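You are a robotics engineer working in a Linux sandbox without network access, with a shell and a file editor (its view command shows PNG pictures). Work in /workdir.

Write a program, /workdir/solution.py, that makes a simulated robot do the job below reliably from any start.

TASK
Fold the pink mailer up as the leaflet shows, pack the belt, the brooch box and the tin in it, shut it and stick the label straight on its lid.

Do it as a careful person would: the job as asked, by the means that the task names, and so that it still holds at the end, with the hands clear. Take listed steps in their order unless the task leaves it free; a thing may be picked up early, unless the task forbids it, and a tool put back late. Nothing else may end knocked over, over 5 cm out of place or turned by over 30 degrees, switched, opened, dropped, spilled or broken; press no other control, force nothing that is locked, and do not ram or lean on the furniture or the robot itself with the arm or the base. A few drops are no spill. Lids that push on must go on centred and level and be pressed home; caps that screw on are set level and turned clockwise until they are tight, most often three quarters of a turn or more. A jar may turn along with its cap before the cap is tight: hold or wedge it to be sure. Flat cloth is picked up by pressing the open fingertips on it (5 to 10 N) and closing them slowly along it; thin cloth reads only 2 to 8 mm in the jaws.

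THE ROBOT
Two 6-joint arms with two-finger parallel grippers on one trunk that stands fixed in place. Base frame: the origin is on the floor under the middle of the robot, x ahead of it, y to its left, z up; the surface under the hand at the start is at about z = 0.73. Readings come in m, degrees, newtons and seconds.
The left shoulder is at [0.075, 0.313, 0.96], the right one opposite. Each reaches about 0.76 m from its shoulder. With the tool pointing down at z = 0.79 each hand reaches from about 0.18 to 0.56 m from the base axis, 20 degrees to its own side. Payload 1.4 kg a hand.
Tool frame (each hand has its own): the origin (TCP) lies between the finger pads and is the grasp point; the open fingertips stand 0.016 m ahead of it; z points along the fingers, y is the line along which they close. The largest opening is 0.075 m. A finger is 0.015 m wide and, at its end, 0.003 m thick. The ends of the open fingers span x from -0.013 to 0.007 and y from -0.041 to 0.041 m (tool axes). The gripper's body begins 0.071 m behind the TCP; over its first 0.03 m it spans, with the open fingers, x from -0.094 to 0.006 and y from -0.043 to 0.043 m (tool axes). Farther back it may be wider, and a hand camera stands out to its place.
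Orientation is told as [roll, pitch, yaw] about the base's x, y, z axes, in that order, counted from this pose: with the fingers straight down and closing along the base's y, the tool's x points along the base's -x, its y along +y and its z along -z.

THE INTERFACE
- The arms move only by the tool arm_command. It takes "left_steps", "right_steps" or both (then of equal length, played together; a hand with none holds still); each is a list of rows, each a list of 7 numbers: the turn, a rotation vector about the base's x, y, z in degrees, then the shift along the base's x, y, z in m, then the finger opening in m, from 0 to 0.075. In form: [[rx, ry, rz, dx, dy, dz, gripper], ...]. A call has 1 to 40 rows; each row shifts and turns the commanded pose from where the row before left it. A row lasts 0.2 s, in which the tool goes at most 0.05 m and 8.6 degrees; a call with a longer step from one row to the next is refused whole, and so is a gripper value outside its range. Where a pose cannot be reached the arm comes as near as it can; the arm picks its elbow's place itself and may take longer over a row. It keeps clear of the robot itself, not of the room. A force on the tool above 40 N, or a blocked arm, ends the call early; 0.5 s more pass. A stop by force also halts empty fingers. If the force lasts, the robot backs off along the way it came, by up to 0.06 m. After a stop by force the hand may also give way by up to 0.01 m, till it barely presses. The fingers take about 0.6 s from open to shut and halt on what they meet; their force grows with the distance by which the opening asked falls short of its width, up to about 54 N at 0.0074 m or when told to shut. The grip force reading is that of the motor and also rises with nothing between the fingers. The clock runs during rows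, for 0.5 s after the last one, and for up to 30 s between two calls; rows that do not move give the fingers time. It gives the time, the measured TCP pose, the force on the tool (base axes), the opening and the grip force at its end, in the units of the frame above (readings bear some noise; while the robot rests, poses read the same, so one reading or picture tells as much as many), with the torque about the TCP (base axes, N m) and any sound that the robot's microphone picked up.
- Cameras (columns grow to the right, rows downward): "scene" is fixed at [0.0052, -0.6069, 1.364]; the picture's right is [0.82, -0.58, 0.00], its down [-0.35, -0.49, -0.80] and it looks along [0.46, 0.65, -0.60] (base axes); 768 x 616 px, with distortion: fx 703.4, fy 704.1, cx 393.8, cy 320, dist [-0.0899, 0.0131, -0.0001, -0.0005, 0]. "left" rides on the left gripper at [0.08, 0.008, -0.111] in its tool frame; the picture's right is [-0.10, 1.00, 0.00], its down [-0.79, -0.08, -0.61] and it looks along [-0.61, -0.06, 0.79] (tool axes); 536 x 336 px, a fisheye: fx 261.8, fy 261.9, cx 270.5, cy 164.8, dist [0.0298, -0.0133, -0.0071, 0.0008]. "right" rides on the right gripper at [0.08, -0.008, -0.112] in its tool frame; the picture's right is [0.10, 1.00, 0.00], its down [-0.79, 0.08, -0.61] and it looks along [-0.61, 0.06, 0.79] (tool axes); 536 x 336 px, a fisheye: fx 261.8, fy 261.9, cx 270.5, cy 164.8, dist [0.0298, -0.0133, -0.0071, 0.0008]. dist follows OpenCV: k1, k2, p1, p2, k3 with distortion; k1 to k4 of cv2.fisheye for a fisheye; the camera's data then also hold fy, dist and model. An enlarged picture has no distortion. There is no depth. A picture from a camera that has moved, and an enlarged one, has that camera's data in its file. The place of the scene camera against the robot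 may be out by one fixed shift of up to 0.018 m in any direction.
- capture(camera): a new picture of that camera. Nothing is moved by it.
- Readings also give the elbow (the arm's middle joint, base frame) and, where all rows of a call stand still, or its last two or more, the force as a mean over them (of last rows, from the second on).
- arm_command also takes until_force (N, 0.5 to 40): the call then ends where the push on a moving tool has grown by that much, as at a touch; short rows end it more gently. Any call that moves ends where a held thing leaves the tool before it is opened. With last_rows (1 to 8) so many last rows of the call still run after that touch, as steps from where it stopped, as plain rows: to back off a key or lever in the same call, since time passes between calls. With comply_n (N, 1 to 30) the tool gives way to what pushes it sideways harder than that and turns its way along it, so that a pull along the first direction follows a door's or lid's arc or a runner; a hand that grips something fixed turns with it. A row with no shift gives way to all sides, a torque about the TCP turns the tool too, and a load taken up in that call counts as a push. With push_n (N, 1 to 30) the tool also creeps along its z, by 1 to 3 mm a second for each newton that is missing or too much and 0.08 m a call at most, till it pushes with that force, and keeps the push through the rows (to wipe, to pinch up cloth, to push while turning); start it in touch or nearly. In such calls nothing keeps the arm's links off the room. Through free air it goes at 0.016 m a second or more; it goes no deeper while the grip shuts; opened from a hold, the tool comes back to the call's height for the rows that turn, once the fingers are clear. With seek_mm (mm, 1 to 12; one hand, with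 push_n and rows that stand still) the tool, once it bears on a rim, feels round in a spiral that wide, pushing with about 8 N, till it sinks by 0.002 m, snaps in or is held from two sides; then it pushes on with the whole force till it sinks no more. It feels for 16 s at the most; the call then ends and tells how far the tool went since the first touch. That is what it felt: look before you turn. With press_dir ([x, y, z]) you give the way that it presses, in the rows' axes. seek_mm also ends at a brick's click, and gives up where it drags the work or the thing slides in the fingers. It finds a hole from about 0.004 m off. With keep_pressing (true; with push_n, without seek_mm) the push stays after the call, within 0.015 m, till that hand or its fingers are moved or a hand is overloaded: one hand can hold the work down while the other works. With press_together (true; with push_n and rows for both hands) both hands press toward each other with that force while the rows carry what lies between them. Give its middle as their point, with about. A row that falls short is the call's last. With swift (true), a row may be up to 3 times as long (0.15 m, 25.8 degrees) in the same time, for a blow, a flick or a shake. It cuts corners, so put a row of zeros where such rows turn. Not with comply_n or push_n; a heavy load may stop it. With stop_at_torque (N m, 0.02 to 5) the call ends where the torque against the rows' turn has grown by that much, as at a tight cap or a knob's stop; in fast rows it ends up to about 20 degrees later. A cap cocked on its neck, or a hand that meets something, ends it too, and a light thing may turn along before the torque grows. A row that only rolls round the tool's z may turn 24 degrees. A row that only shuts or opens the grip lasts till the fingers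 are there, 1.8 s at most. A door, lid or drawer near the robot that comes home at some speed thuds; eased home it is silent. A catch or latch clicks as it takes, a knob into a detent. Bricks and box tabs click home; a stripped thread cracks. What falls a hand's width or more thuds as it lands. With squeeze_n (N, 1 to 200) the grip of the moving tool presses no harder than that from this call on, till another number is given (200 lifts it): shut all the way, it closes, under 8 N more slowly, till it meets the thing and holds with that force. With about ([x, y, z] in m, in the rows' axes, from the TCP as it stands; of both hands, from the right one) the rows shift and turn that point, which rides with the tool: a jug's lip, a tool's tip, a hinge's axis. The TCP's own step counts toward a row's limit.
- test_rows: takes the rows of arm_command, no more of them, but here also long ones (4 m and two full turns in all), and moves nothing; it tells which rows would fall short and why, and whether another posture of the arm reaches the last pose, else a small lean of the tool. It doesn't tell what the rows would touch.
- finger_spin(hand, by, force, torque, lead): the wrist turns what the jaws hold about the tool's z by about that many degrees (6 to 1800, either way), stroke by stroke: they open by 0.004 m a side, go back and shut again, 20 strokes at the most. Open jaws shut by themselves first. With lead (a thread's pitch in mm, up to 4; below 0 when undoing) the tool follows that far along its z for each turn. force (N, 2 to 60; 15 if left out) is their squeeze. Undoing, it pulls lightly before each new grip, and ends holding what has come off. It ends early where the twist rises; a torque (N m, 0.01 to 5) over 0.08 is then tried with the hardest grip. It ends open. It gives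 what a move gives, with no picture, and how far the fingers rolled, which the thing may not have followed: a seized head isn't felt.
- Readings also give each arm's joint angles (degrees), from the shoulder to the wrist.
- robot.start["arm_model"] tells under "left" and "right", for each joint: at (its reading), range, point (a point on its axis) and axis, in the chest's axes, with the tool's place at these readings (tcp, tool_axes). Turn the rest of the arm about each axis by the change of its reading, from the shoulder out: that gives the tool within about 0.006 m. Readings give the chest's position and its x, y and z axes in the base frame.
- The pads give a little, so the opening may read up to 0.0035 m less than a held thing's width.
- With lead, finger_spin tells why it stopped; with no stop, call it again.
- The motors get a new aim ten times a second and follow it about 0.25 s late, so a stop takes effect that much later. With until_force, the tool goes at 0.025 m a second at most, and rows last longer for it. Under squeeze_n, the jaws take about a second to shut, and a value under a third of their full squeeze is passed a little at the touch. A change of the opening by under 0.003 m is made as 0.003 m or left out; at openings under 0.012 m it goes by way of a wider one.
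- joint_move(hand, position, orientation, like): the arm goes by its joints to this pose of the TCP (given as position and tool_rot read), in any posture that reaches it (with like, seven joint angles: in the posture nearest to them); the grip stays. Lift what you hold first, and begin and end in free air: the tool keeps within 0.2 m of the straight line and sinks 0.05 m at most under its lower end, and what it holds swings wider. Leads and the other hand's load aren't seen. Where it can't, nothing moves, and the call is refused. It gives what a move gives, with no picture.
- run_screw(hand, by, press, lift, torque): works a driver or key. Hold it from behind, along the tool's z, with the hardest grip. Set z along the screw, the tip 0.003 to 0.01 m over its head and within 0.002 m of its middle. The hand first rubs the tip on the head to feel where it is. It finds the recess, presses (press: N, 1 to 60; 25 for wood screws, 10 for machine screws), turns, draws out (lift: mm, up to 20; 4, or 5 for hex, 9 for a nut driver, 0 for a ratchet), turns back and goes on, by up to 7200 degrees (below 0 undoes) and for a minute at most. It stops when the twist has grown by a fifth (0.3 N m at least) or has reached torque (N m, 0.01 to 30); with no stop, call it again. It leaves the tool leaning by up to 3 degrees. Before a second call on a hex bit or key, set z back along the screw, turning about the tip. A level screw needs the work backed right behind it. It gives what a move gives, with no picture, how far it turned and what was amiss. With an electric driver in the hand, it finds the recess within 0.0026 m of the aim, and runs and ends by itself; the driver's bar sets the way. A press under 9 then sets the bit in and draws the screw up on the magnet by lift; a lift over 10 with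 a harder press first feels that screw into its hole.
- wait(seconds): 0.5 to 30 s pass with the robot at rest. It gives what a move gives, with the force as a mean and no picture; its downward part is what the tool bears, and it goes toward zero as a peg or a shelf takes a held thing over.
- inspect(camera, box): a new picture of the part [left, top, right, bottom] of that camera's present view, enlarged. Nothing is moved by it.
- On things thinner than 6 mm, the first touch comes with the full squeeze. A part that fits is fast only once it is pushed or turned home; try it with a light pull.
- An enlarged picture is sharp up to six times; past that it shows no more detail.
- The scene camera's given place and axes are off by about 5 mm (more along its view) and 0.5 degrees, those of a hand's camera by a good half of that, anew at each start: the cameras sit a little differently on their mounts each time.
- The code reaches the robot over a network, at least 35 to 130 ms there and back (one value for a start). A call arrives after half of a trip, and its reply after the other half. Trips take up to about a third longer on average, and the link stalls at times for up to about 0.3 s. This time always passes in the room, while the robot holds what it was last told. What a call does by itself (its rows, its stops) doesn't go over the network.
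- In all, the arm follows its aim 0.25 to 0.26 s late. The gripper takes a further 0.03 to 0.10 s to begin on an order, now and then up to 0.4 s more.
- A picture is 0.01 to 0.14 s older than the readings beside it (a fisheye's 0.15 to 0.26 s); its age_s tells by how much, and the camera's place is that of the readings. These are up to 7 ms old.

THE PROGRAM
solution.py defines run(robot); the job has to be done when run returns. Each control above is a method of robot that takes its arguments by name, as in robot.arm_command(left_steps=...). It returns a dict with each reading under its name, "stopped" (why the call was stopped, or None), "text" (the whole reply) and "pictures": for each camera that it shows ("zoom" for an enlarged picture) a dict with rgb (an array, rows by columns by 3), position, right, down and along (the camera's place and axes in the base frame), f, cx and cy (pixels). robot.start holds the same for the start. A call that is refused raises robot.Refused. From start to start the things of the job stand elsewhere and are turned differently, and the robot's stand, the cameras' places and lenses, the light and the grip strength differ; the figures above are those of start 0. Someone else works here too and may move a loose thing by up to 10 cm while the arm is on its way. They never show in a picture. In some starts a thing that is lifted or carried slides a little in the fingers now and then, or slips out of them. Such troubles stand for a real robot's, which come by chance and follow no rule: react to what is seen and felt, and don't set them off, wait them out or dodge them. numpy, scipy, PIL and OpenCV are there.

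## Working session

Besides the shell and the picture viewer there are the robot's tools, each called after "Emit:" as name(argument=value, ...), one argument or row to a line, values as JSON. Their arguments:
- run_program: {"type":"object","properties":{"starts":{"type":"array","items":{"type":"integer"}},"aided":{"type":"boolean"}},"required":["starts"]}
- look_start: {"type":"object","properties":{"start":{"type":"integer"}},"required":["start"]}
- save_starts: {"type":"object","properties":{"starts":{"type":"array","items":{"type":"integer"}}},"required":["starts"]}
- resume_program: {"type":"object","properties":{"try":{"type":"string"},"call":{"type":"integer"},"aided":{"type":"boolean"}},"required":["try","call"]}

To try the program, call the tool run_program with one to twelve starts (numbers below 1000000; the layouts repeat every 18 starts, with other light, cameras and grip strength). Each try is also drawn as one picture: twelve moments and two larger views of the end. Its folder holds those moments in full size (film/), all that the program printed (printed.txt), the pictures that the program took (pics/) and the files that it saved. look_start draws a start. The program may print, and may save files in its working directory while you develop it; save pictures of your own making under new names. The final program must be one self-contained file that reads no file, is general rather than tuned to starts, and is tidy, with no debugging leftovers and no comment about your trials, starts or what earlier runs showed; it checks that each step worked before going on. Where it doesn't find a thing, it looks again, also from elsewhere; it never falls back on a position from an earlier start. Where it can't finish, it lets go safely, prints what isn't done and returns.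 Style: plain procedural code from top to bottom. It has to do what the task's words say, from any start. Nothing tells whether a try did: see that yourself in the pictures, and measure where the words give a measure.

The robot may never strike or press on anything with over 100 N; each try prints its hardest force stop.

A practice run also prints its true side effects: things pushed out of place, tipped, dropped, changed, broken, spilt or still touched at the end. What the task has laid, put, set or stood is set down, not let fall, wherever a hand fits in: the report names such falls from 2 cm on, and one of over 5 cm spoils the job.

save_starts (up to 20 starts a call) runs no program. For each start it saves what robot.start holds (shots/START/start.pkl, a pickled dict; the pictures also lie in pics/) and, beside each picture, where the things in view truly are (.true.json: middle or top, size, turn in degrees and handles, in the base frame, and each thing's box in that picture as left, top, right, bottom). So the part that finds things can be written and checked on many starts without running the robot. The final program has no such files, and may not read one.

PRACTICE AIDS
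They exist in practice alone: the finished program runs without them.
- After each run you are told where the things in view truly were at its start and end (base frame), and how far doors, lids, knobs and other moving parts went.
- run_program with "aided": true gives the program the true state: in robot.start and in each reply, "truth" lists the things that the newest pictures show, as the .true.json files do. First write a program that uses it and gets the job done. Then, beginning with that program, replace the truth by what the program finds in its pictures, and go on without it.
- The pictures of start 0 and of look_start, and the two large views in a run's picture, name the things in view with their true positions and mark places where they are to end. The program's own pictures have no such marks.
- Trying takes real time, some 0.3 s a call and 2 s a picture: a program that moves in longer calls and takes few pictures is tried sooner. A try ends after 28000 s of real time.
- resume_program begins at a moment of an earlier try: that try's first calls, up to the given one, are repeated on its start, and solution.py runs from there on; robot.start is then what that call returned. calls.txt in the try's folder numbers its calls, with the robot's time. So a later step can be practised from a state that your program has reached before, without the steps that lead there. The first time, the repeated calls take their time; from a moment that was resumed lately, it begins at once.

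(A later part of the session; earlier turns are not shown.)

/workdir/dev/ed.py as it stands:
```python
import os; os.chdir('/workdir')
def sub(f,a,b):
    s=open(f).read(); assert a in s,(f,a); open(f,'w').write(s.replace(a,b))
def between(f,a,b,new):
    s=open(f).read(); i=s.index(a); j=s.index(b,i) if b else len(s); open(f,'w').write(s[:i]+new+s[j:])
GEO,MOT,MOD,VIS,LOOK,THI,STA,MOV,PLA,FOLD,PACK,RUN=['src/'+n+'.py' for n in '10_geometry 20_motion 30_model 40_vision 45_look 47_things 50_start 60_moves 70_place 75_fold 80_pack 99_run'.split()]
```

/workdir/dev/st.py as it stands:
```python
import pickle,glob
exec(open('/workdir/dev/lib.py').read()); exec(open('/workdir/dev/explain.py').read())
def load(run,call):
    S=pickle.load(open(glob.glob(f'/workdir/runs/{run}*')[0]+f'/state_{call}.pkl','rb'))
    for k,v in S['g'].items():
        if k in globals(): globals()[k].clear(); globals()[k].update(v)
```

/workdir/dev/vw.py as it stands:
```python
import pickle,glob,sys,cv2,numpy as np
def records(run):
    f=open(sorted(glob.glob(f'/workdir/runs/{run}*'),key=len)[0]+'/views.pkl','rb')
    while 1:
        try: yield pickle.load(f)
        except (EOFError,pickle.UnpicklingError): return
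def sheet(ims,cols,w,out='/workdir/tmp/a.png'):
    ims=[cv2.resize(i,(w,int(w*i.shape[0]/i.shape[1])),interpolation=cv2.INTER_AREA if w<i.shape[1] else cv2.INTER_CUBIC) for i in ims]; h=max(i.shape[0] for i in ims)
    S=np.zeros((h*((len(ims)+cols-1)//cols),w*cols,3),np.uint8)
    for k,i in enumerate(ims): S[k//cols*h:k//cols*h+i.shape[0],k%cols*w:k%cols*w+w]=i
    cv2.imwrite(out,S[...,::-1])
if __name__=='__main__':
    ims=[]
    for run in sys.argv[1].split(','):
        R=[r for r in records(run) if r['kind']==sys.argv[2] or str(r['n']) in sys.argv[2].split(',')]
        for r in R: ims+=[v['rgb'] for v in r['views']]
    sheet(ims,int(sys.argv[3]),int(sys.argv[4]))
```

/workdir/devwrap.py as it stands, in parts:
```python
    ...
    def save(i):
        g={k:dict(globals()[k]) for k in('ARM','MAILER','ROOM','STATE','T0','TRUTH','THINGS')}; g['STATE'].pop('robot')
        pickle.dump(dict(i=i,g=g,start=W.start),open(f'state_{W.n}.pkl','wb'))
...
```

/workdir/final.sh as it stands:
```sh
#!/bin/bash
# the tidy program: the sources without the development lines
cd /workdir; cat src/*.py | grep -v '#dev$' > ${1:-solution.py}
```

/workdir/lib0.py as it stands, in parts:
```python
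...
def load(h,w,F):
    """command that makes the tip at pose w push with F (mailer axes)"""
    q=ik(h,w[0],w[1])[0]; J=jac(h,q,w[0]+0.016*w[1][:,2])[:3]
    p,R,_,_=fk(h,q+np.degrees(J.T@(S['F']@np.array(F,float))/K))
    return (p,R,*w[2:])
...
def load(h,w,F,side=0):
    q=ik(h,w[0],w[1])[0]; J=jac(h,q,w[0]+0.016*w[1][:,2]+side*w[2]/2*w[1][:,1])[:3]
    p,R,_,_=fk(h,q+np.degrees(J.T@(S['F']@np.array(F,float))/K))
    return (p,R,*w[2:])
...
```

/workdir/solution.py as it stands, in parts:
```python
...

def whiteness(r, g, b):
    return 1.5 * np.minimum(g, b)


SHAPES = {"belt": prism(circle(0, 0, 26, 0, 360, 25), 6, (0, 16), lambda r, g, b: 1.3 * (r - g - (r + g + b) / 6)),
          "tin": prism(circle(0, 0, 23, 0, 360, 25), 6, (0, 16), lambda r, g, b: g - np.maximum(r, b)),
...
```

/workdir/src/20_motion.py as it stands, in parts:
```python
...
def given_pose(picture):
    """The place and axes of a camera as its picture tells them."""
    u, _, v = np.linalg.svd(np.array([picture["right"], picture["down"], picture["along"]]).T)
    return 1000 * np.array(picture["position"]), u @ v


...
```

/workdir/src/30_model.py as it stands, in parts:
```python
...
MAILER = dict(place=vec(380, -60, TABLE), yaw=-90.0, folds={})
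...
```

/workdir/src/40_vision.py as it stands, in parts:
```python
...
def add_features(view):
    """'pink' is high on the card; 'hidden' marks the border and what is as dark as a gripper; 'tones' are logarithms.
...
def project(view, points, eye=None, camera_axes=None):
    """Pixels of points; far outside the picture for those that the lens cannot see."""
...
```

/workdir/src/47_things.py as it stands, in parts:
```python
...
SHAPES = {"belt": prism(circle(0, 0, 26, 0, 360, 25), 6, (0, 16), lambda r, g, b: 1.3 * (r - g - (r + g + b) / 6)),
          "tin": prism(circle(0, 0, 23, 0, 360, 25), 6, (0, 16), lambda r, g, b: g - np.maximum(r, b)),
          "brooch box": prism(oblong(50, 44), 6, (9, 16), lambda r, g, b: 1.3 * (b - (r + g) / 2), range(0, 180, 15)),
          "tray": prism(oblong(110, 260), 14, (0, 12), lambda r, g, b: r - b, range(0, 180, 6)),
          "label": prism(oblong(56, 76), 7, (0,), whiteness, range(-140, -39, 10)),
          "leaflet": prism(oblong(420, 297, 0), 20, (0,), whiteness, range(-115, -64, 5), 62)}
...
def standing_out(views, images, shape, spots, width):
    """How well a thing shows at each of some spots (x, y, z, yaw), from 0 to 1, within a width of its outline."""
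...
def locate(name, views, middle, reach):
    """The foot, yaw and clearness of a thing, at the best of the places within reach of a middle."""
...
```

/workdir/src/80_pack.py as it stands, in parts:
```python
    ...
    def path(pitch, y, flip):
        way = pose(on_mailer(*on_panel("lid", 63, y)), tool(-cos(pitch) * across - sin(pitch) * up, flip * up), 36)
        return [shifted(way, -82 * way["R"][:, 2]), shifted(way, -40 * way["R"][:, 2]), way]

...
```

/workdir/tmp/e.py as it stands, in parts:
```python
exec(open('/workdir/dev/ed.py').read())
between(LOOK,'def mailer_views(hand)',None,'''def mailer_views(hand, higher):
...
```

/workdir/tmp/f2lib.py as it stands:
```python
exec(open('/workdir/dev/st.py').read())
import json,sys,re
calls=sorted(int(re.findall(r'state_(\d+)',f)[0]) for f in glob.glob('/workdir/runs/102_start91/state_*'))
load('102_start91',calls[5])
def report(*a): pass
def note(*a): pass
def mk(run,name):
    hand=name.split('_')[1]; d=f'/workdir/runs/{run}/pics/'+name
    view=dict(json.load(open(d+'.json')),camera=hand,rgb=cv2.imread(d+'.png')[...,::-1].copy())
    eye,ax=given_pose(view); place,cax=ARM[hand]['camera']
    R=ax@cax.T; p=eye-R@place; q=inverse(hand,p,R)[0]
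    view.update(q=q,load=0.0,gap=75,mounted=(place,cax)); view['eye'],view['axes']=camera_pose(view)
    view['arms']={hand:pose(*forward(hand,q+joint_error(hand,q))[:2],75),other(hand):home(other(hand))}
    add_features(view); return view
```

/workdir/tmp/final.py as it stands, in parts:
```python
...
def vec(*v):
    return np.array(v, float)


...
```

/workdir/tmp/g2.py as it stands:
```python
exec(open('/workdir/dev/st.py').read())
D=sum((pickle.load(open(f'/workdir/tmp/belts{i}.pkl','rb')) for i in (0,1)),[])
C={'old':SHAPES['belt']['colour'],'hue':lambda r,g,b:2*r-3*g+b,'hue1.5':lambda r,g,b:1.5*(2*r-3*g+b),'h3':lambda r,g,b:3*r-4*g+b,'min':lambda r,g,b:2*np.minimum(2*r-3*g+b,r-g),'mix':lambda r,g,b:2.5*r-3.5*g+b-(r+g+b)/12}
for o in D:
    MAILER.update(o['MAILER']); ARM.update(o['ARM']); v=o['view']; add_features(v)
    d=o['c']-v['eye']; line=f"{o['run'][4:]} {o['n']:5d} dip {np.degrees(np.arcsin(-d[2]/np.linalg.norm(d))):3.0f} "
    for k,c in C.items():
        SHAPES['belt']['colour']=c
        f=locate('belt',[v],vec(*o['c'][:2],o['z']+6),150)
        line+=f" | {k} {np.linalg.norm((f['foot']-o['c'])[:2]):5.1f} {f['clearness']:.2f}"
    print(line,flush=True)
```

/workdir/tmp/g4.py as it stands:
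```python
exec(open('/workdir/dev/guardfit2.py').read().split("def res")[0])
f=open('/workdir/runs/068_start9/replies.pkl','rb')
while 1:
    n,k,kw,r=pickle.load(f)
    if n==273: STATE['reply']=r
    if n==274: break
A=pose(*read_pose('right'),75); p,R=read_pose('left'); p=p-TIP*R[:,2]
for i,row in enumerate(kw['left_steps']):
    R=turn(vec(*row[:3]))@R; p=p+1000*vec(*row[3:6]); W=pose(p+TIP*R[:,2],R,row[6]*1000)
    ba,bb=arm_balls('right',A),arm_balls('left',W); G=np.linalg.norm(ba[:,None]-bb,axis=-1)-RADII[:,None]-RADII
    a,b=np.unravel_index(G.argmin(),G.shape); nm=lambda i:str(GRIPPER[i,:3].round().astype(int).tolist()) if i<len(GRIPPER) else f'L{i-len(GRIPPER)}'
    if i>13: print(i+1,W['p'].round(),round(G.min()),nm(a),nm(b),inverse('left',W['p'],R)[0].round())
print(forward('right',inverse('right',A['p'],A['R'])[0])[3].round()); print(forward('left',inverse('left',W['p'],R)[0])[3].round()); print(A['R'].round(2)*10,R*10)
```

```bash
cd /workdir; cat > tmp/g3.py <<'EOF'
exec(open('/workdir/tmp/f2lib.py').read())
import os
B={}
for s in range(18):
    d=json.load(open(f'/workdir/shots/{s}/pics/000_left.true.json')); d=d if isinstance(d,list) else d.get('things',d)
    B[s]=1000*vec(*[t for t in d if t.get('name')=='belt'][0]['centre'])
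H=lambda r,g,b:2*r-3*g+b
C={'old':SHAPES['belt']['colour'],'hue':lambda r,g,b:1.5*H(r,g,b),'mix':lambda r,g,b:2.5*r-3.5*g+b-(r+g+b)/12,
   'minrb':lambda r,g,b:1.5*np.minimum(H(r,g,b),r-b),'min0':lambda r,g,b:1.7*np.maximum(np.minimum(H(r,g,b),r-b),0),
   'mind':lambda r,g,b:1.6*np.minimum(H(r,g,b),r-b)-(r+g+b)/15}
runs=sorted(os.path.basename(f) for p in ('109','103') for f in glob.glob(f'/workdir/runs/{p}_*'))[int(sys.argv[1])::2]
res=[]
sh=SHAPES['belt']
for run in runs:
    c=B[int(run.split('start')[1])%18]
    names=sorted((os.path.basename(f)[:-5] for f in glob.glob(f'/workdir/runs/{run}/pics/*_left.json')),key=lambda n:int(n.split('_')[0]))
    early=late=0
    for n in names:
        k=int(n.split('_')[0])
        if k<110 or 200<k<800 or (k<=200 and early>=2): continue
        v=dict(json.load(open(f'/workdir/runs/{run}/pics/{n}.json'))); v['eye'],v['axes']=given_pose(v)
        d=c-v['eye']; dip=np.degrees(np.arcsin(-d[2]/np.linalg.norm(d))); u,w=project(v,c)
        if k>200 and not(dip>55 and abs(u-270)<70 and 40<w<190 and np.linalg.norm(d)<330): continue
        if not(dip>40 and 60<u<480 and 20<w<200): continue
        v=mk(run,n); z=MAILER['place'][2]+6
        sh['colour']=C['minrb']; MAILER['place'][:2]=(0,-900)
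        f=locate('belt',[v],vec(*c[:2],z),36)['foot']
        xs,ys=np.arange(150,800,6.),np.arange(60,540,6.)
        spots=np.stack(np.meshgrid(xs,ys,[z],[0]),-1).reshape(-1,4)
        if k>200: spots=spots[np.abs(spots[:,:2]-c[:2]).max(1)<160]
        spots=spots[np.linalg.norm(spots[:,:2]-f[:2],axis=1)>22]
        line=f'{run[9:]} {k:4d} d{dip:3.0f} e{np.linalg.norm((f-c)[:2]):3.0f}'; row=[k]
        for key,col in C.items():
            sh['colour']=col
            own=locate('belt',[v],f,6)['clearness']
            im=col(*v['tones'].transpose(2,0,1)[:3])
            sc=np.concatenate([standing_out([v],[im],sh,p,4.8) for p in np.array_split(spots,len(spots)//2000+1)])
            line+=f' |{key} {own:.2f} {sc.max():.2f}'; row+=[own,sc.max()]
        print(line,flush=True); res.append(row)
        if k<=200: early+=1
        else: break
np.save(f'/workdir/tmp/res{sys.argv[1]}.npy',np.array(res))
EOF
export OMP_NUM_THREADS=1; (timeout 200 python3 tmp/g3.py 0 > tmp/g30.txt & timeout 200 python3 tmp/g3.py 1 > tmp/g31.txt; wait); cat tmp/g30.txt tmp/g31.txt | sort; python3 -c "
import numpy as np
R=np.vstack([np.load(f'/workdir/tmp/res{i}.npy') for i in (0,1)])
for nm,S in (('survey',R[R[:,0]<=200]),('pack',R[R[:,0]>200])):
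  for i,k in enumerate('old hue mix minrb min0 mind'.split()):
    m=S[:,1+2*i]-S[:,2+2*i]; print(nm,k,len(S),'own',np.percentile(S[:,1+2*i],(0,10,50)).round(2),'false',np.percentile(S[:,2+2*i],(50,90,100)).round(2),'margin',np.percentile(m,(0,10,50)).round(2),'neg',(m<0).sum())
"
```

```text
1007  961 d 65 e 12 |old 0.43 0.33 |hue 0.59 0.33 |mix 0.55 0.35 |minrb 0.59 0.39 |min0 0.64 0.39 |mind 0.65 0.43
1008  964 d 81 e 15 |old 0.48 0.36 |hue 0.59 0.31 |mix 0.57 0.34 |minrb 0.53 0.31 |min0 0.58 0.32 |mind 0.61 0.35
1009 1026 d 78 e 11 |old 0.52 0.33 |hue 0.64 0.29 |mix 0.62 0.31 |minrb 0.62 0.31 |min0 0.68 0.29 |mind 0.70 0.33
1010 1097 d 80 e 18 |old 0.42 0.46 |hue 0.65 0.32 |mix 0.58 0.33 |minrb 0.63 0.34 |min0 0.69 0.29 |mind 0.68 0.36
1011 1229 d 76 e 18 |old 0.49 0.31 |hue 0.55 0.30 |mix 0.55 0.33 |minrb 0.55 0.34 |min0 0.60 0.32 |mind 0.63 0.36
1012 1087 d 78 e 16 |old 0.47 0.29 |hue 0.60 0.32 |mix 0.58 0.31 |minrb 0.60 0.35 |min0 0.66 0.28 |mind 0.67 0.36
1013 1000 d 78 e 20 |old 0.58 0.52 |hue 0.59 0.42 |mix 0.61 0.47 |minrb 0.59 0.42 |min0 0.64 0.45 |mind 0.69 0.49
1014  955 d 78 e 24 |old 0.44 0.31 |hue 0.56 0.35 |mix 0.54 0.35 |minrb 0.56 0.39 |min0 0.61 0.29 |mind 0.63 0.39
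1015 1026 d 78 e 14 |old 0.38 0.35 |hue 0.42 0.31 |mix 0.42 0.32 |minrb 0.42 0.34 |min0 0.46 0.28 |mind 0.49 0.34
1016 1027 d 81 e 14 |old 0.46 0.29 |hue 0.58 0.28 |mix 0.56 0.28 |minrb 0.58 0.27 |min0 0.63 0.30 |mind 0.66 0.30
1017  981 d 78 e 18 |old 0.44 0.34 |hue 0.65 0.33 |mix 0.60 0.34 |minrb 0.65 0.37 |min0 0.70 0.32 |mind 0.71 0.37
1018 1089 d 78 e  9 |old 0.45 0.34 |hue 0.62 0.30 |mix 0.58 0.31 |minrb 0.49 0.37 |min0 0.53 0.25 |mind 0.56 0.39
1019 1014 d 78 e 22 |old 0.33 0.30 |hue 0.40 0.30 |mix 0.39 0.32 |minrb 0.40 0.35 |min0 0.44 0.27 |mind 0.46 0.36
1020  965 d 74 e  3 |old 0.40 0.32 |hue 0.40 0.29 |mix 0.42 0.31 |minrb 0.40 0.35 |min0 0.44 0.26 |mind 0.49 0.37
1021 1002 d 79 e 17 |old 0.59 0.32 |hue 0.66 0.33 |mix 0.66 0.34 |minrb 0.66 0.38 |min0 0.71 0.28 |mind 0.74 0.38
1022 1133 d 78 e 15 |old 0.44 0.45 |hue 0.49 0.53 |mix 0.49 0.51 |minrb 0.49 0.42 |min0 0.54 0.44 |mind 0.57 0.45
1023 1011 d 77 e 12 |old 0.35 0.34 |hue 0.44 0.31 |mix 0.42 0.32 |minrb 0.44 0.34 |min0 0.48 0.30 |mind 0.50 0.32
1024  964 d 77 e 21 |old 0.56 0.52 |hue 0.61 0.48 |mix 0.62 0.47 |minrb 0.60 0.43 |min0 0.66 0.45 |mind 0.70 0.46
1025  961 d 70 e 17 |old 0.24 0.49 |hue 0.53 0.37 |mix 0.44 0.43 |minrb 0.49 0.51 |min0 0.54 0.40 |mind 0.51 0.59
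1026 1079 d 81 e 15 |old 0.53 0.39 |hue 0.59 0.28 |mix 0.59 0.33 |minrb 0.58 0.28 |min0 0.64 0.31 |mind 0.67 0.35
1027 1004 d 70 e 12 |old 0.25 0.52 |hue 0.59 0.36 |mix 0.48 0.46 |minrb 0.59 0.44 |min0 0.64 0.40 |mind 0.61 0.51
1028 1079 d 80 e 25 |old 0.52 0.32 |hue 0.60 0.30 |mix 0.60 0.31 |minrb 0.57 0.33 |min0 0.63 0.32 |mind 0.66 0.34
1029 1109 d 76 e 18 |old 0.44 0.33 |hue 0.48 0.31 |mix 0.48 0.33 |minrb 0.48 0.36 |min0 0.53 0.32 |mind 0.57 0.38
1034 1050 d 80 e 15 |old 0.47 0.30 |hue 0.54 0.27 |mix 0.54 0.29 |minrb 0.51 0.27 |min0 0.56 0.27 |mind 0.60 0.30
Traceback (most recent call last):
  File "<string>", line 6, in <module>
    m=S[:,1+2*i]-S[:,2+2*i]; print(nm,k,len(S),'own',np.percentile(S[:,1+2*i],(0,10,50)).round(2),'false',np.percentile(S[:,2+2*i],(50,90,100)).round(2),'margin',np.percentile(m,(0,10,50)).round(2),'neg',(m<0).sum())
                                                     ~~~~~~~~~~~~~^^^^^^^^^^^^^^^^^^^^^^
    return _quantile_unchecked(
        a, q, axis, out, overwrite_input, method, keepdims, weights)
    return _ureduce(a,
                    func=_quantile_ureduce_func,
    ...<5 lines>...
                    overwrite_input=overwrite_input,
                    method=method)
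    r = func(a, **kwargs)
    result = _quantile(arr,
                       quantiles=q,
    ...<2 lines>...
                       out=out,
                       weights=wgt)
    slices_having_nans = np.isnan(arr[-1, ...])
                                  ~~~^^^^^^^^^
IndexError: index -1 is out of bounds for axis 0 with size 0
```

```bash
cd /workdir; ls runs/109_start1027/pics | grep png | sed 's/.png//' | sort -n | sed -n 24,50p | tr '\n' ' '; echo
sed -i "s/^C={'old'.*/C={'old':SHAPES['belt']['colour'],'min0':lambda r,g,b:1.7*np.clip(2*r-3*g+b,0,np.maximum(r-b,0))}/" tmp/g2.py
python3 - <<'EOF'
s=open('/workdir/tmp/g3.py').read()
s=s.replace("if k<110 or 200<k<800 or (k<=200 and early>=2): continue","if k<100 or k>230 or early>=2: continue")
s=s.replace("if k>200 and not(dip>55","if k>900 and not(dip>55").replace("if k>200: spots","if k>900: spots").replace("if k<=200: early","if k<=900: early")
s=s.replace("dip>40 and 60<u<480 and 20<w<200","dip>35 and 30<u<510 and 15<w<260")
s=s.replace("runs=sorted","C={k:C[k] for k in ('old','minrb','min0')}\nruns=sorted")
open('/workdir/tmp/g4.py','w').write(s)
EOF
export OMP_NUM_THREADS=1; python3 tmp/g2.py;  (timeout 200 python3 tmp/g4.py 0 > tmp/g30.txt & timeout 200 python3 tmp/g4.py 1 > tmp/g31.txt; wait); cat tmp/g30.txt tmp/g31.txt | sort
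```

```text
082_left 088_left 092_left 096_left 102_right 106_right 109_right 224_left 227_left 230_left 236_right 239_right 242_right 269_left 272_left 276_left 281_right 284_right 287_right 365_left 368_left 372_left 377_right 380_right 383_right 478_left 481_left 
start93   982 dip  78  | old   9.3 0.51 | min0   8.9 0.62
start93   993 dip  30  | old   9.4 0.46 | min0   9.7 0.60
start91   981 dip  79  | old   5.1 0.47 | min0   5.6 0.62
start91   986 dip  32  | old   7.2 0.53 | min0   7.4 0.68
start87  1019 dip  78  | old   1.8 0.41 | min0   1.6 0.52
start87  1030 dip  32  | old   1.9 0.45 | min0   1.8 0.50
start85   971 dip  77  | old   6.9 0.49 | min0   6.5 0.59
start85   976 dip  29  | old   7.9 0.55 | min0   7.5 0.52
start83  1035 dip  78  | old   1.9 0.45 | min0   1.9 0.55
start83  1046 dip  30  | old   4.0 0.58 | min0   4.4 0.65
start92  1139 dip  77  | old   6.4 0.45 | min0   6.4 0.65
start92  1146 dip  64  | old   4.9 0.61 | min0   4.6 0.71
start92  1211 dip  76  | old   5.5 0.56 | min0   5.5 0.60
start92  1222 dip  30  | old   9.8 0.39 | min0   9.6 0.37
start90  1060 dip  78  | old   2.3 0.47 | min0   2.2 0.61
start90  1071 dip  31  | old   5.0 0.40 | min0   5.4 0.53
start88   923 dip  77  | old  10.4 0.56 | min0  10.2 0.59
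start88   934 dip  28  | old  13.9 0.52 | min0  13.4 0.50
start86  1004 dip  79  | old 135.7 0.27 | min0   2.7 0.61
start86  1015 dip  30  | old   3.1 0.53 | min0   3.3 0.54
start84  1047 dip  79  | old   4.8 0.48 | min0   4.9 0.59
start84  1050 dip  30  | old   2.3 0.55 | min0   1.4 0.70
start82   152 dip  47  | old   6.7 0.24 | min0  12.2 0.36
start82  1115 dip  77  | old   2.8 0.31 | min0   5.9 0.59
start82  1126 dip  29  | old   9.9 0.31 | min0   9.0 0.51
1009  104 d 72 e 12 |old 0.49 0.40 |minrb 0.49 0.29 |min0 0.54 0.31
1009  108 d 82 e 12 |old 0.48 0.40 |minrb 0.52 0.35 |min0 0.57 0.38
1014  102 d 60 e 53 |old 0.47 0.40 |minrb 0.38 0.34 |min0 0.42 0.34
1014  224 d 35 e 51 |old 0.16 0.74 |minrb 0.18 0.77 |min0 0.20 0.82
1020  220 d 59 e 40 |old 0.17 0.31 |minrb 0.10 0.41 |min0 0.12 0.45
1023  222 d 42 e 24 |old 0.54 0.34 |minrb 0.56 0.25 |min0 0.61 0.27
1029  230 d 57 e 12 |old 0.53 0.33 |minrb 0.42 0.28 |min0 0.46 0.31
```

```bash
cd /workdir; cat > tmp/g5.py <<'EOF'
exec(open('/workdir/tmp/g3.py').read().split("runs=sorted")[0])
C={k:C[k] for k in ('old','min0')}
runs=sorted(os.path.basename(f) for p in ('109','103') for f in glob.glob(f'/workdir/runs/{p}_*'))[int(sys.argv[1])::2]
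sh=SHAPES['belt']; MAILER['place'][:2]=(0,-900)
for run in runs:
    c=B[int(run.split('start')[1])%18]
    names=sorted((os.path.basename(f)[:-5] for f in glob.glob(f'/workdir/runs/{run}/pics/0*.json')+glob.glob(f'/workdir/runs/{run}/pics/1[0-3]?_*.json')),key=lambda n:int(n.split('_')[0]))
    last=max(i for i,n in enumerate(names) if n.endswith('left'))
    vs=[]
    for n in names[last-2:last]:
        if n.endswith('left'): vs.append(mk(run,n))
    z=MAILER['place'][2]+6
    line=f"{run[9:]} {names[last-2:last]} {[round(v['eye'][2]) for v in vs]}"
    if not vs: print(line); continue
    for key,col in C.items():
        sh['colour']=col
        f=locate('belt',vs,vec(450,300,z),(300,230))
        xs,ys=np.arange(150,750,6.),np.arange(70,530,6.)
        spots=np.stack(np.meshgrid(xs,ys,[z],[0]),-1).reshape(-1,4)
        spots=spots[np.linalg.norm(spots[:,:2]-f['foot'][:2],axis=1)>28]
        ims=[col(*v['tones'].transpose(2,0,1)[:3]) for v in vs]
        sc=np.concatenate([standing_out(vs,ims,sh,p,4.8) for p in np.array_split(spots,len(spots)//2000+1)])
        line+=f" |{key} err {np.linalg.norm((f['foot']-c)[:2]):4.0f} {f['clearness']:.2f} next {sc.max():.2f}"
    print(line,flush=True)
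EOF
export OMP_NUM_THREADS=1; (timeout 200 python3 tmp/g5.py 0 > tmp/g30.txt & timeout 200 python3 tmp/g5.py 1 > tmp/g31.txt; wait); cat tmp/g30.txt tmp/g31.txt | sort
```

```text
1007 ['092_left', '096_left'] [1143, 1103] |old err   36 0.17 next 0.24 |min0 err   38 0.21 next 0.31
1008 ['092_left', '096_left'] [1138, 1135] |old err   33 0.35 next 0.33 |min0 err   33 0.40 next 0.27
1009 ['104_left', '108_left'] [1129, 1090] |old err   11 0.40 next 0.42 |min0 err   12 0.46 next 0.34
1010 ['092_left', '096_left'] [1136, 1135] |old err   42 0.33 next 0.42 |min0 err  582 0.12 next 0.29
1011 ['092_left', '096_left'] [1140, 1143] |old err   12 0.28 next 0.29 |min0 err   19 0.31 next 0.27
1012 ['093_left', '097_left'] [1139, 1140] |old err   26 0.27 next 0.30 |min0 err   26 0.32 next 0.30
1013 ['091_left', '095_left'] [1141, 1142] |old err   26 0.31 next 0.45 |min0 err   26 0.31 next 0.37
1014 ['094_left', '098_left'] [1121, 1119] |old err  253 0.22 next 0.42 |min0 err   44 0.27 next 0.37
1015 ['093_left', '097_left'] [1133, 1132] |old err   22 0.36 next 0.50 |min0 err   22 0.36 next 0.38
1016 ['091_left', '095_left'] [1142, 1137] |old err   34 0.28 next 0.31 |min0 err   34 0.39 next 0.30
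1017 ['091_left', '095_left'] [1139, 1140] |old err   43 0.32 next 0.35 |min0 err   44 0.33 next 0.33
1018 ['094_left', '098_left'] [1138, 1135] |old err   27 0.27 next 0.35 |min0 err   26 0.31 next 0.21
1019 ['090_left', '093_left'] [1123, 1126] |old err  333 0.21 next 0.34 |min0 err   13 0.22 next 0.28
1020 ['090_left', '093_left'] [1132, 1135] |old err    7 0.34 next 0.38 |min0 err    7 0.34 next 0.34
1021 ['091_left', '094_left'] [1133, 1131] |old err   26 0.37 next 0.40 |min0 err   24 0.40 next 0.40
1022 ['089_left', '093_left'] [1124, 1084] |old err   11 0.30 next 0.35 |min0 err   13 0.28 next 0.32
1023 ['090_left', '093_left'] [1138, 1138] |old err   12 0.49 next 0.44 |min0 err   12 0.50 next 0.41
1024 ['090_left', '093_left'] [1150, 1151] |old err   23 0.31 next 0.39 |min0 err   28 0.30 next 0.33
1025 ['091_left', '094_left'] [1143, 1103] |old err   40 0.16 next 0.29 |min0 err   38 0.19 next 0.30
1026 ['090_left', '093_left'] [1140, 1137] |old err   34 0.29 next 0.38 |min0 err   33 0.37 next 0.33
1027 ['088_left', '092_left'] [1130, 1089] |old err   42 0.28 next 0.36 |min0 err   13 0.50 next 0.36
1028 ['090_left', '094_left'] [1137, 1135] |old err   42 0.34 next 0.43 |min0 err   43 0.30 next 0.32
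1029 ['091_left', '094_left'] [1140, 1143] |old err   11 0.26 next 0.27 |min0 err   17 0.28 next 0.25
1034 ['089_left', '092_left'] [1141, 1134] |old err   34 0.25 next 0.27 |min0 err   34 0.33 next 0.24
```

```bash
cd /workdir; cat > tmp/g6.py <<'EOF'
exec(open('/workdir/tmp/g3.py').read().split("runs=sorted")[0])
sys.path.insert(0,'/workdir/dev')
from vw import records
C={k:C[k] for k in ('old','min0')}
sh=SHAPES['belt']
runs=sorted(os.path.basename(os.path.dirname(f)) for p in ('102',) for f in glob.glob(f'/workdir/runs/{p}_*/views.pkl'))[int(sys.argv[1])::2]
for run in runs:
    c=B[int(run.split('start')[1])%18]; vs=[]
    for r in records(run):
        if r['kind']=='thing' and r['views']:
            if r['views'][0]['camera']!='left': break
            vs.append(r['views'][0]); add_features(vs[-1]); MAILER.update(r['MAILER'])
    if not vs: continue
    z=MAILER['place'][2]+6; line=f'{run} {len(vs)}'
    for key,col in C.items():
        sh['colour']=col; place=MAILER['place'].copy(); MAILER['place'][:2]=(0,-900)
        f=locate('belt',vs[:2],vec(450,300,z),(300,230))
        xs,ys=np.arange(150,750,6.),np.arange(70,530,6.)
        spots=np.stack(np.meshgrid(xs,ys,[z],[0]),-1).reshape(-1,4)
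        near=np.linalg.norm(spots[:,:2]-f['foot'][:2],axis=1)<28
        ims=[col(*v['tones'].transpose(2,0,1)[:3]) for v in vs[:2]]
        sc=np.concatenate([standing_out(vs[:2],ims,sh,p,4.8) for p in np.array_split(spots,len(spots)//2000+1)])
        line+=f" |{key} err {np.linalg.norm((f['foot']-c)[:2]):4.0f} {f['clearness']:.2f} coarse {sc[near].max():.2f} next {sc[~near].max():.2f}"
    print(line,flush=True)
EOF
cat > tmp/g7.py <<'EOF'
exec(open('/workdir/tmp/g3.py').read().split("runs=sorted")[0])
C={k:C[k] for k in ('old','min0')}
runs=sorted(os.path.basename(f) for p in ('109','103') for f in glob.glob(f'/workdir/runs/{p}_*'))[int(sys.argv[1])::2]
sh=SHAPES['belt']; MAILER['place'][:2]=(0,-900)
for run in runs:
    c=B[int(run.split('start')[1])%18]
    names=sorted((os.path.basename(f)[:-5] for f in glob.glob(f'/workdir/runs/{run}/pics/0*.json')+glob.glob(f'/workdir/runs/{run}/pics/1[0-3]?_*.json')),key=lambda n:int(n.split('_')[0]))
    last=max(i for i,n in enumerate(names) if n.endswith('left'))
    line=run[9:]; z=MAILER['place'][2]+6
    for n in names[last-2:last]:
        v=mk(run,n); line+='  ||'
        for key,col in C.items():
            sh['colour']=col
            xs,ys=np.arange(150,800,6.),np.arange(70,530,6.)
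            spots=np.stack(np.meshgrid(xs,ys,[z],[0]),-1).reshape(-1,4)
            im=col(*v['tones'].transpose(2,0,1)[:3])
            sc=np.concatenate([standing_out([v],[im],sh,p,4.8) for p in np.array_split(spots,len(spots)//2000+1)])
            best=spots[sc.argmax(),:2]; near=np.linalg.norm(spots[:,:2]-best,axis=1)<28
            line+=f" {key} e{np.linalg.norm(best-c[:2]):4.0f} {sc.max():.2f}/{sc[~near].max():.2f}"
    print(line,flush=True)
EOF
export OMP_NUM_THREADS=1; for g in g6 g7; do (timeout 200 python3 tmp/$g.py 0 > tmp/g30.txt & timeout 200 python3 tmp/$g.py 1 > tmp/g31.txt; wait); cat tmp/g30.txt tmp/g31.txt | sort; done
```

```text
102_start82 3 |old err   18 0.20 coarse 0.40 next 0.36 |min0 err   19 0.40 coarse 0.75 next 0.33
102_start83 2 |old err    9 0.30 coarse 0.50 next 0.38 |min0 err    8 0.37 coarse 0.66 next 0.33
102_start84 2 |old err   19 0.45 coarse 0.58 next 0.40 |min0 err   19 0.41 coarse 0.55 next 0.33
102_start85 2 |old err    5 0.41 coarse 0.53 next 0.44 |min0 err    4 0.42 coarse 0.61 next 0.39
102_start86 2 |old err    1 0.24 coarse 0.43 next 0.36 |min0 err    2 0.32 coarse 0.66 next 0.30
102_start87 2 |old err    9 0.48 coarse 0.69 next 0.43 |min0 err    9 0.46 coarse 0.77 next 0.38
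102_start88 2 |old err   21 0.50 coarse 0.64 next 0.35 |min0 err   21 0.48 coarse 0.79 next 0.31
102_start90 2 |old err   20 0.32 coarse 0.53 next 0.44 |min0 err   20 0.39 coarse 0.71 next 0.41
102_start91 2 |old err    9 0.37 coarse 0.56 next 0.36 |min0 err   10 0.48 coarse 0.71 next 0.32
102_start92 2 |old err    6 0.46 coarse 0.63 next 0.43 |min0 err    8 0.44 coarse 0.75 next 0.35
102_start93 2 |old err   19 0.47 coarse 0.60 next 0.42 |min0 err   20 0.49 coarse 0.79 next 0.40
1007  || old e  57 0.54/0.37 min0 e  57 0.79/0.39  || old e  35 0.53/0.36 min0 e  40 0.80/0.36
1008  || old e  23 0.48/0.35 min0 e  31 0.48/0.31  || old e  31 0.58/0.33 min0 e  31 0.63/0.24
1009  || old e  10 0.62/0.41 min0 e  10 0.79/0.30  || old e  13 0.64/0.40 min0 e  13 0.79/0.34
1010  || old e  36 0.51/0.48 min0 e  36 0.43/0.31  || old e 581 0.44/0.35 min0 e 279 0.33/0.33
1011  || old e  19 0.56/0.45 min0 e  19 0.76/0.33  || old e  11 0.60/0.50 min0 e  11 0.70/0.39
1012  || old e  28 0.58/0.38 min0 e  28 0.75/0.31  || old e  28 0.55/0.39 min0 e  28 0.77/0.32
1013  || old e  26 0.52/0.39 min0 e  26 0.77/0.37  || old e  26 0.60/0.34 min0 e  27 0.60/0.30
1014  || old e  51 0.56/0.35 min0 e  51 0.71/0.44  || old e 254 0.60/0.50 min0 e  42 0.70/0.48
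1015  || old e 293 0.37/0.35 min0 e  26 0.35/0.30  || old e  26 0.65/0.36 min0 e  21 0.68/0.28
1016  || old e  35 0.60/0.46 min0 e  35 0.77/0.33  || old e  35 0.55/0.45 min0 e  35 0.75/0.36
1017  || old e  44 0.58/0.46 min0 e  44 0.74/0.36  || old e  34 0.57/0.49 min0 e  35 0.69/0.39
1018  || old e  26 0.66/0.48 min0 e  26 0.77/0.29  || old e  29 0.56/0.48 min0 e  30 0.68/0.29
1019  || old e  34 0.57/0.42 min0 e  29 0.61/0.34  || old e  12 0.54/0.38 min0 e  16 0.66/0.38
1020  || old e 302 0.42/0.40 min0 e   6 0.43/0.36  || old e   6 0.49/0.34 min0 e   6 0.63/0.26
1021  || old e  24 0.56/0.41 min0 e  24 0.77/0.38  || old e  27 0.72/0.42 min0 e  27 0.81/0.41
1022  || old e  20 0.76/0.61 min0 e  16 0.74/0.50  || old e   8 0.65/0.38 min0 e  13 0.62/0.37
1023  || old e 341 0.43/0.37 min0 e 341 0.37/0.36  || old e  11 0.58/0.36 min0 e  11 0.76/0.35
1024  || old e  32 0.52/0.38 min0 e  29 0.65/0.34  || old e  24 0.62/0.45 min0 e  22 0.56/0.43
1025  || old e  44 0.49/0.40 min0 e  54 0.67/0.40  || old e 136 0.43/0.38 min0 e  39 0.70/0.39
1026  || old e 221 0.61/0.42 min0 e  36 0.47/0.39  || old e  36 0.55/0.33 min0 e  36 0.68/0.24
1027  || old e  47 0.51/0.43 min0 e  13 0.82/0.40  || old e  44 0.52/0.40 min0 e  13 0.78/0.33
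1028  || old e  36 0.61/0.46 min0 e  36 0.53/0.30  || old e 581 0.41/0.32 min0 e  32 0.36/0.33
1029  || old e  19 0.55/0.46 min0 e  19 0.72/0.31  || old e  11 0.58/0.49 min0 e  11 0.67/0.36
1034  || old e  40 0.55/0.47 min0 e  33 0.64/0.32  || old e  35 0.58/0.45 min0 e  35 0.72/0.32
```

```bash
cd /workdir; python3 - <<'EOF'
exec(open('/workdir/dev/ed.py').read())
sub(THI,'''def whiteness(r, g, b):''','''def leather(r, g, b):
    """High on reddish brown and low on wood and pink card, in light and shadow alike."""
    return 1.7 * np.maximum(np.minimum(2 * r - 3 * g + b, r - b), 0)


def whiteness(r, g, b):''')
sub(THI,"lambda r, g, b: 1.3 * (r - g - (r + g + b) / 6))","leather)")
EOF
./final.sh; python3 dev/lint.py solution.py; diff solution.py runs/109_start1019/solution.py
cat > tmp/g8.py <<'EOF'
exec(open('/workdir/tmp/f2lib.py').read())
N={1007:961,1008:964,1009:1026,1010:1097,1011:1229,1012:1087,1013:1000,1014:955,1015:1026,1016:1027,1017:981,1018:1089,1019:1014,1020:965,1021:1002,1022:1133,1023:1011,1024:964,1025:961,1026:1079,1027:1004,1028:1079,1029:1109,1034:1050}
ims=[]
for s,n in N.items():
    v=mk(f'{103 if s<1019 else 109}_start{s}',f'{n:03d}_left')
    c=SHAPES['belt']['colour'](*v['tones'].transpose(2,0,1)[:3])
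    g=cv2.cvtColor(np.clip(c*160,0,255).astype(np.uint8),cv2.COLOR_GRAY2BGR)
    im=np.hstack([cv2.resize(np.ascontiguousarray(a),(268,168),interpolation=cv2.INTER_AREA) for a in (v['rgb'][...,::-1],g)])
    cv2.putText(im,str(s),(2,14),0,.5,(0,255,255),1); ims.append(im)
cv2.imwrite('tmp/b3.png',np.vstack([np.hstack(ims[i:i+3]) for i in range(0,24,3)]))
EOF
python3 tmp/g8.py
```

```text
unused top ['run']
twice set()
unused local play {'step'}
unused local fit_place {'score'}
unused local whiteness {'r'}
blank runs 0 long 0 trailing 0
1283,1287d1282
< def leather(r, g, b):
<     """High on reddish brown and low on wood and pink card, in light and shadow alike."""
<     return 1.7 * np.maximum(np.minimum(2 * r - 3 * g + b, r - b), 0)
< 
< 
1292c1287
< SHAPES = {"belt": prism(circle(0, 0, 26, 0, 360, 25), 6, (0, 16), leather),
---
> SHAPES = {"belt": prism(circle(0, 0, 26, 0, 360, 25), 6, (0, 16), lambda r, g, b: 1.3 * (r - g - (r + g + b) / 6)),
```

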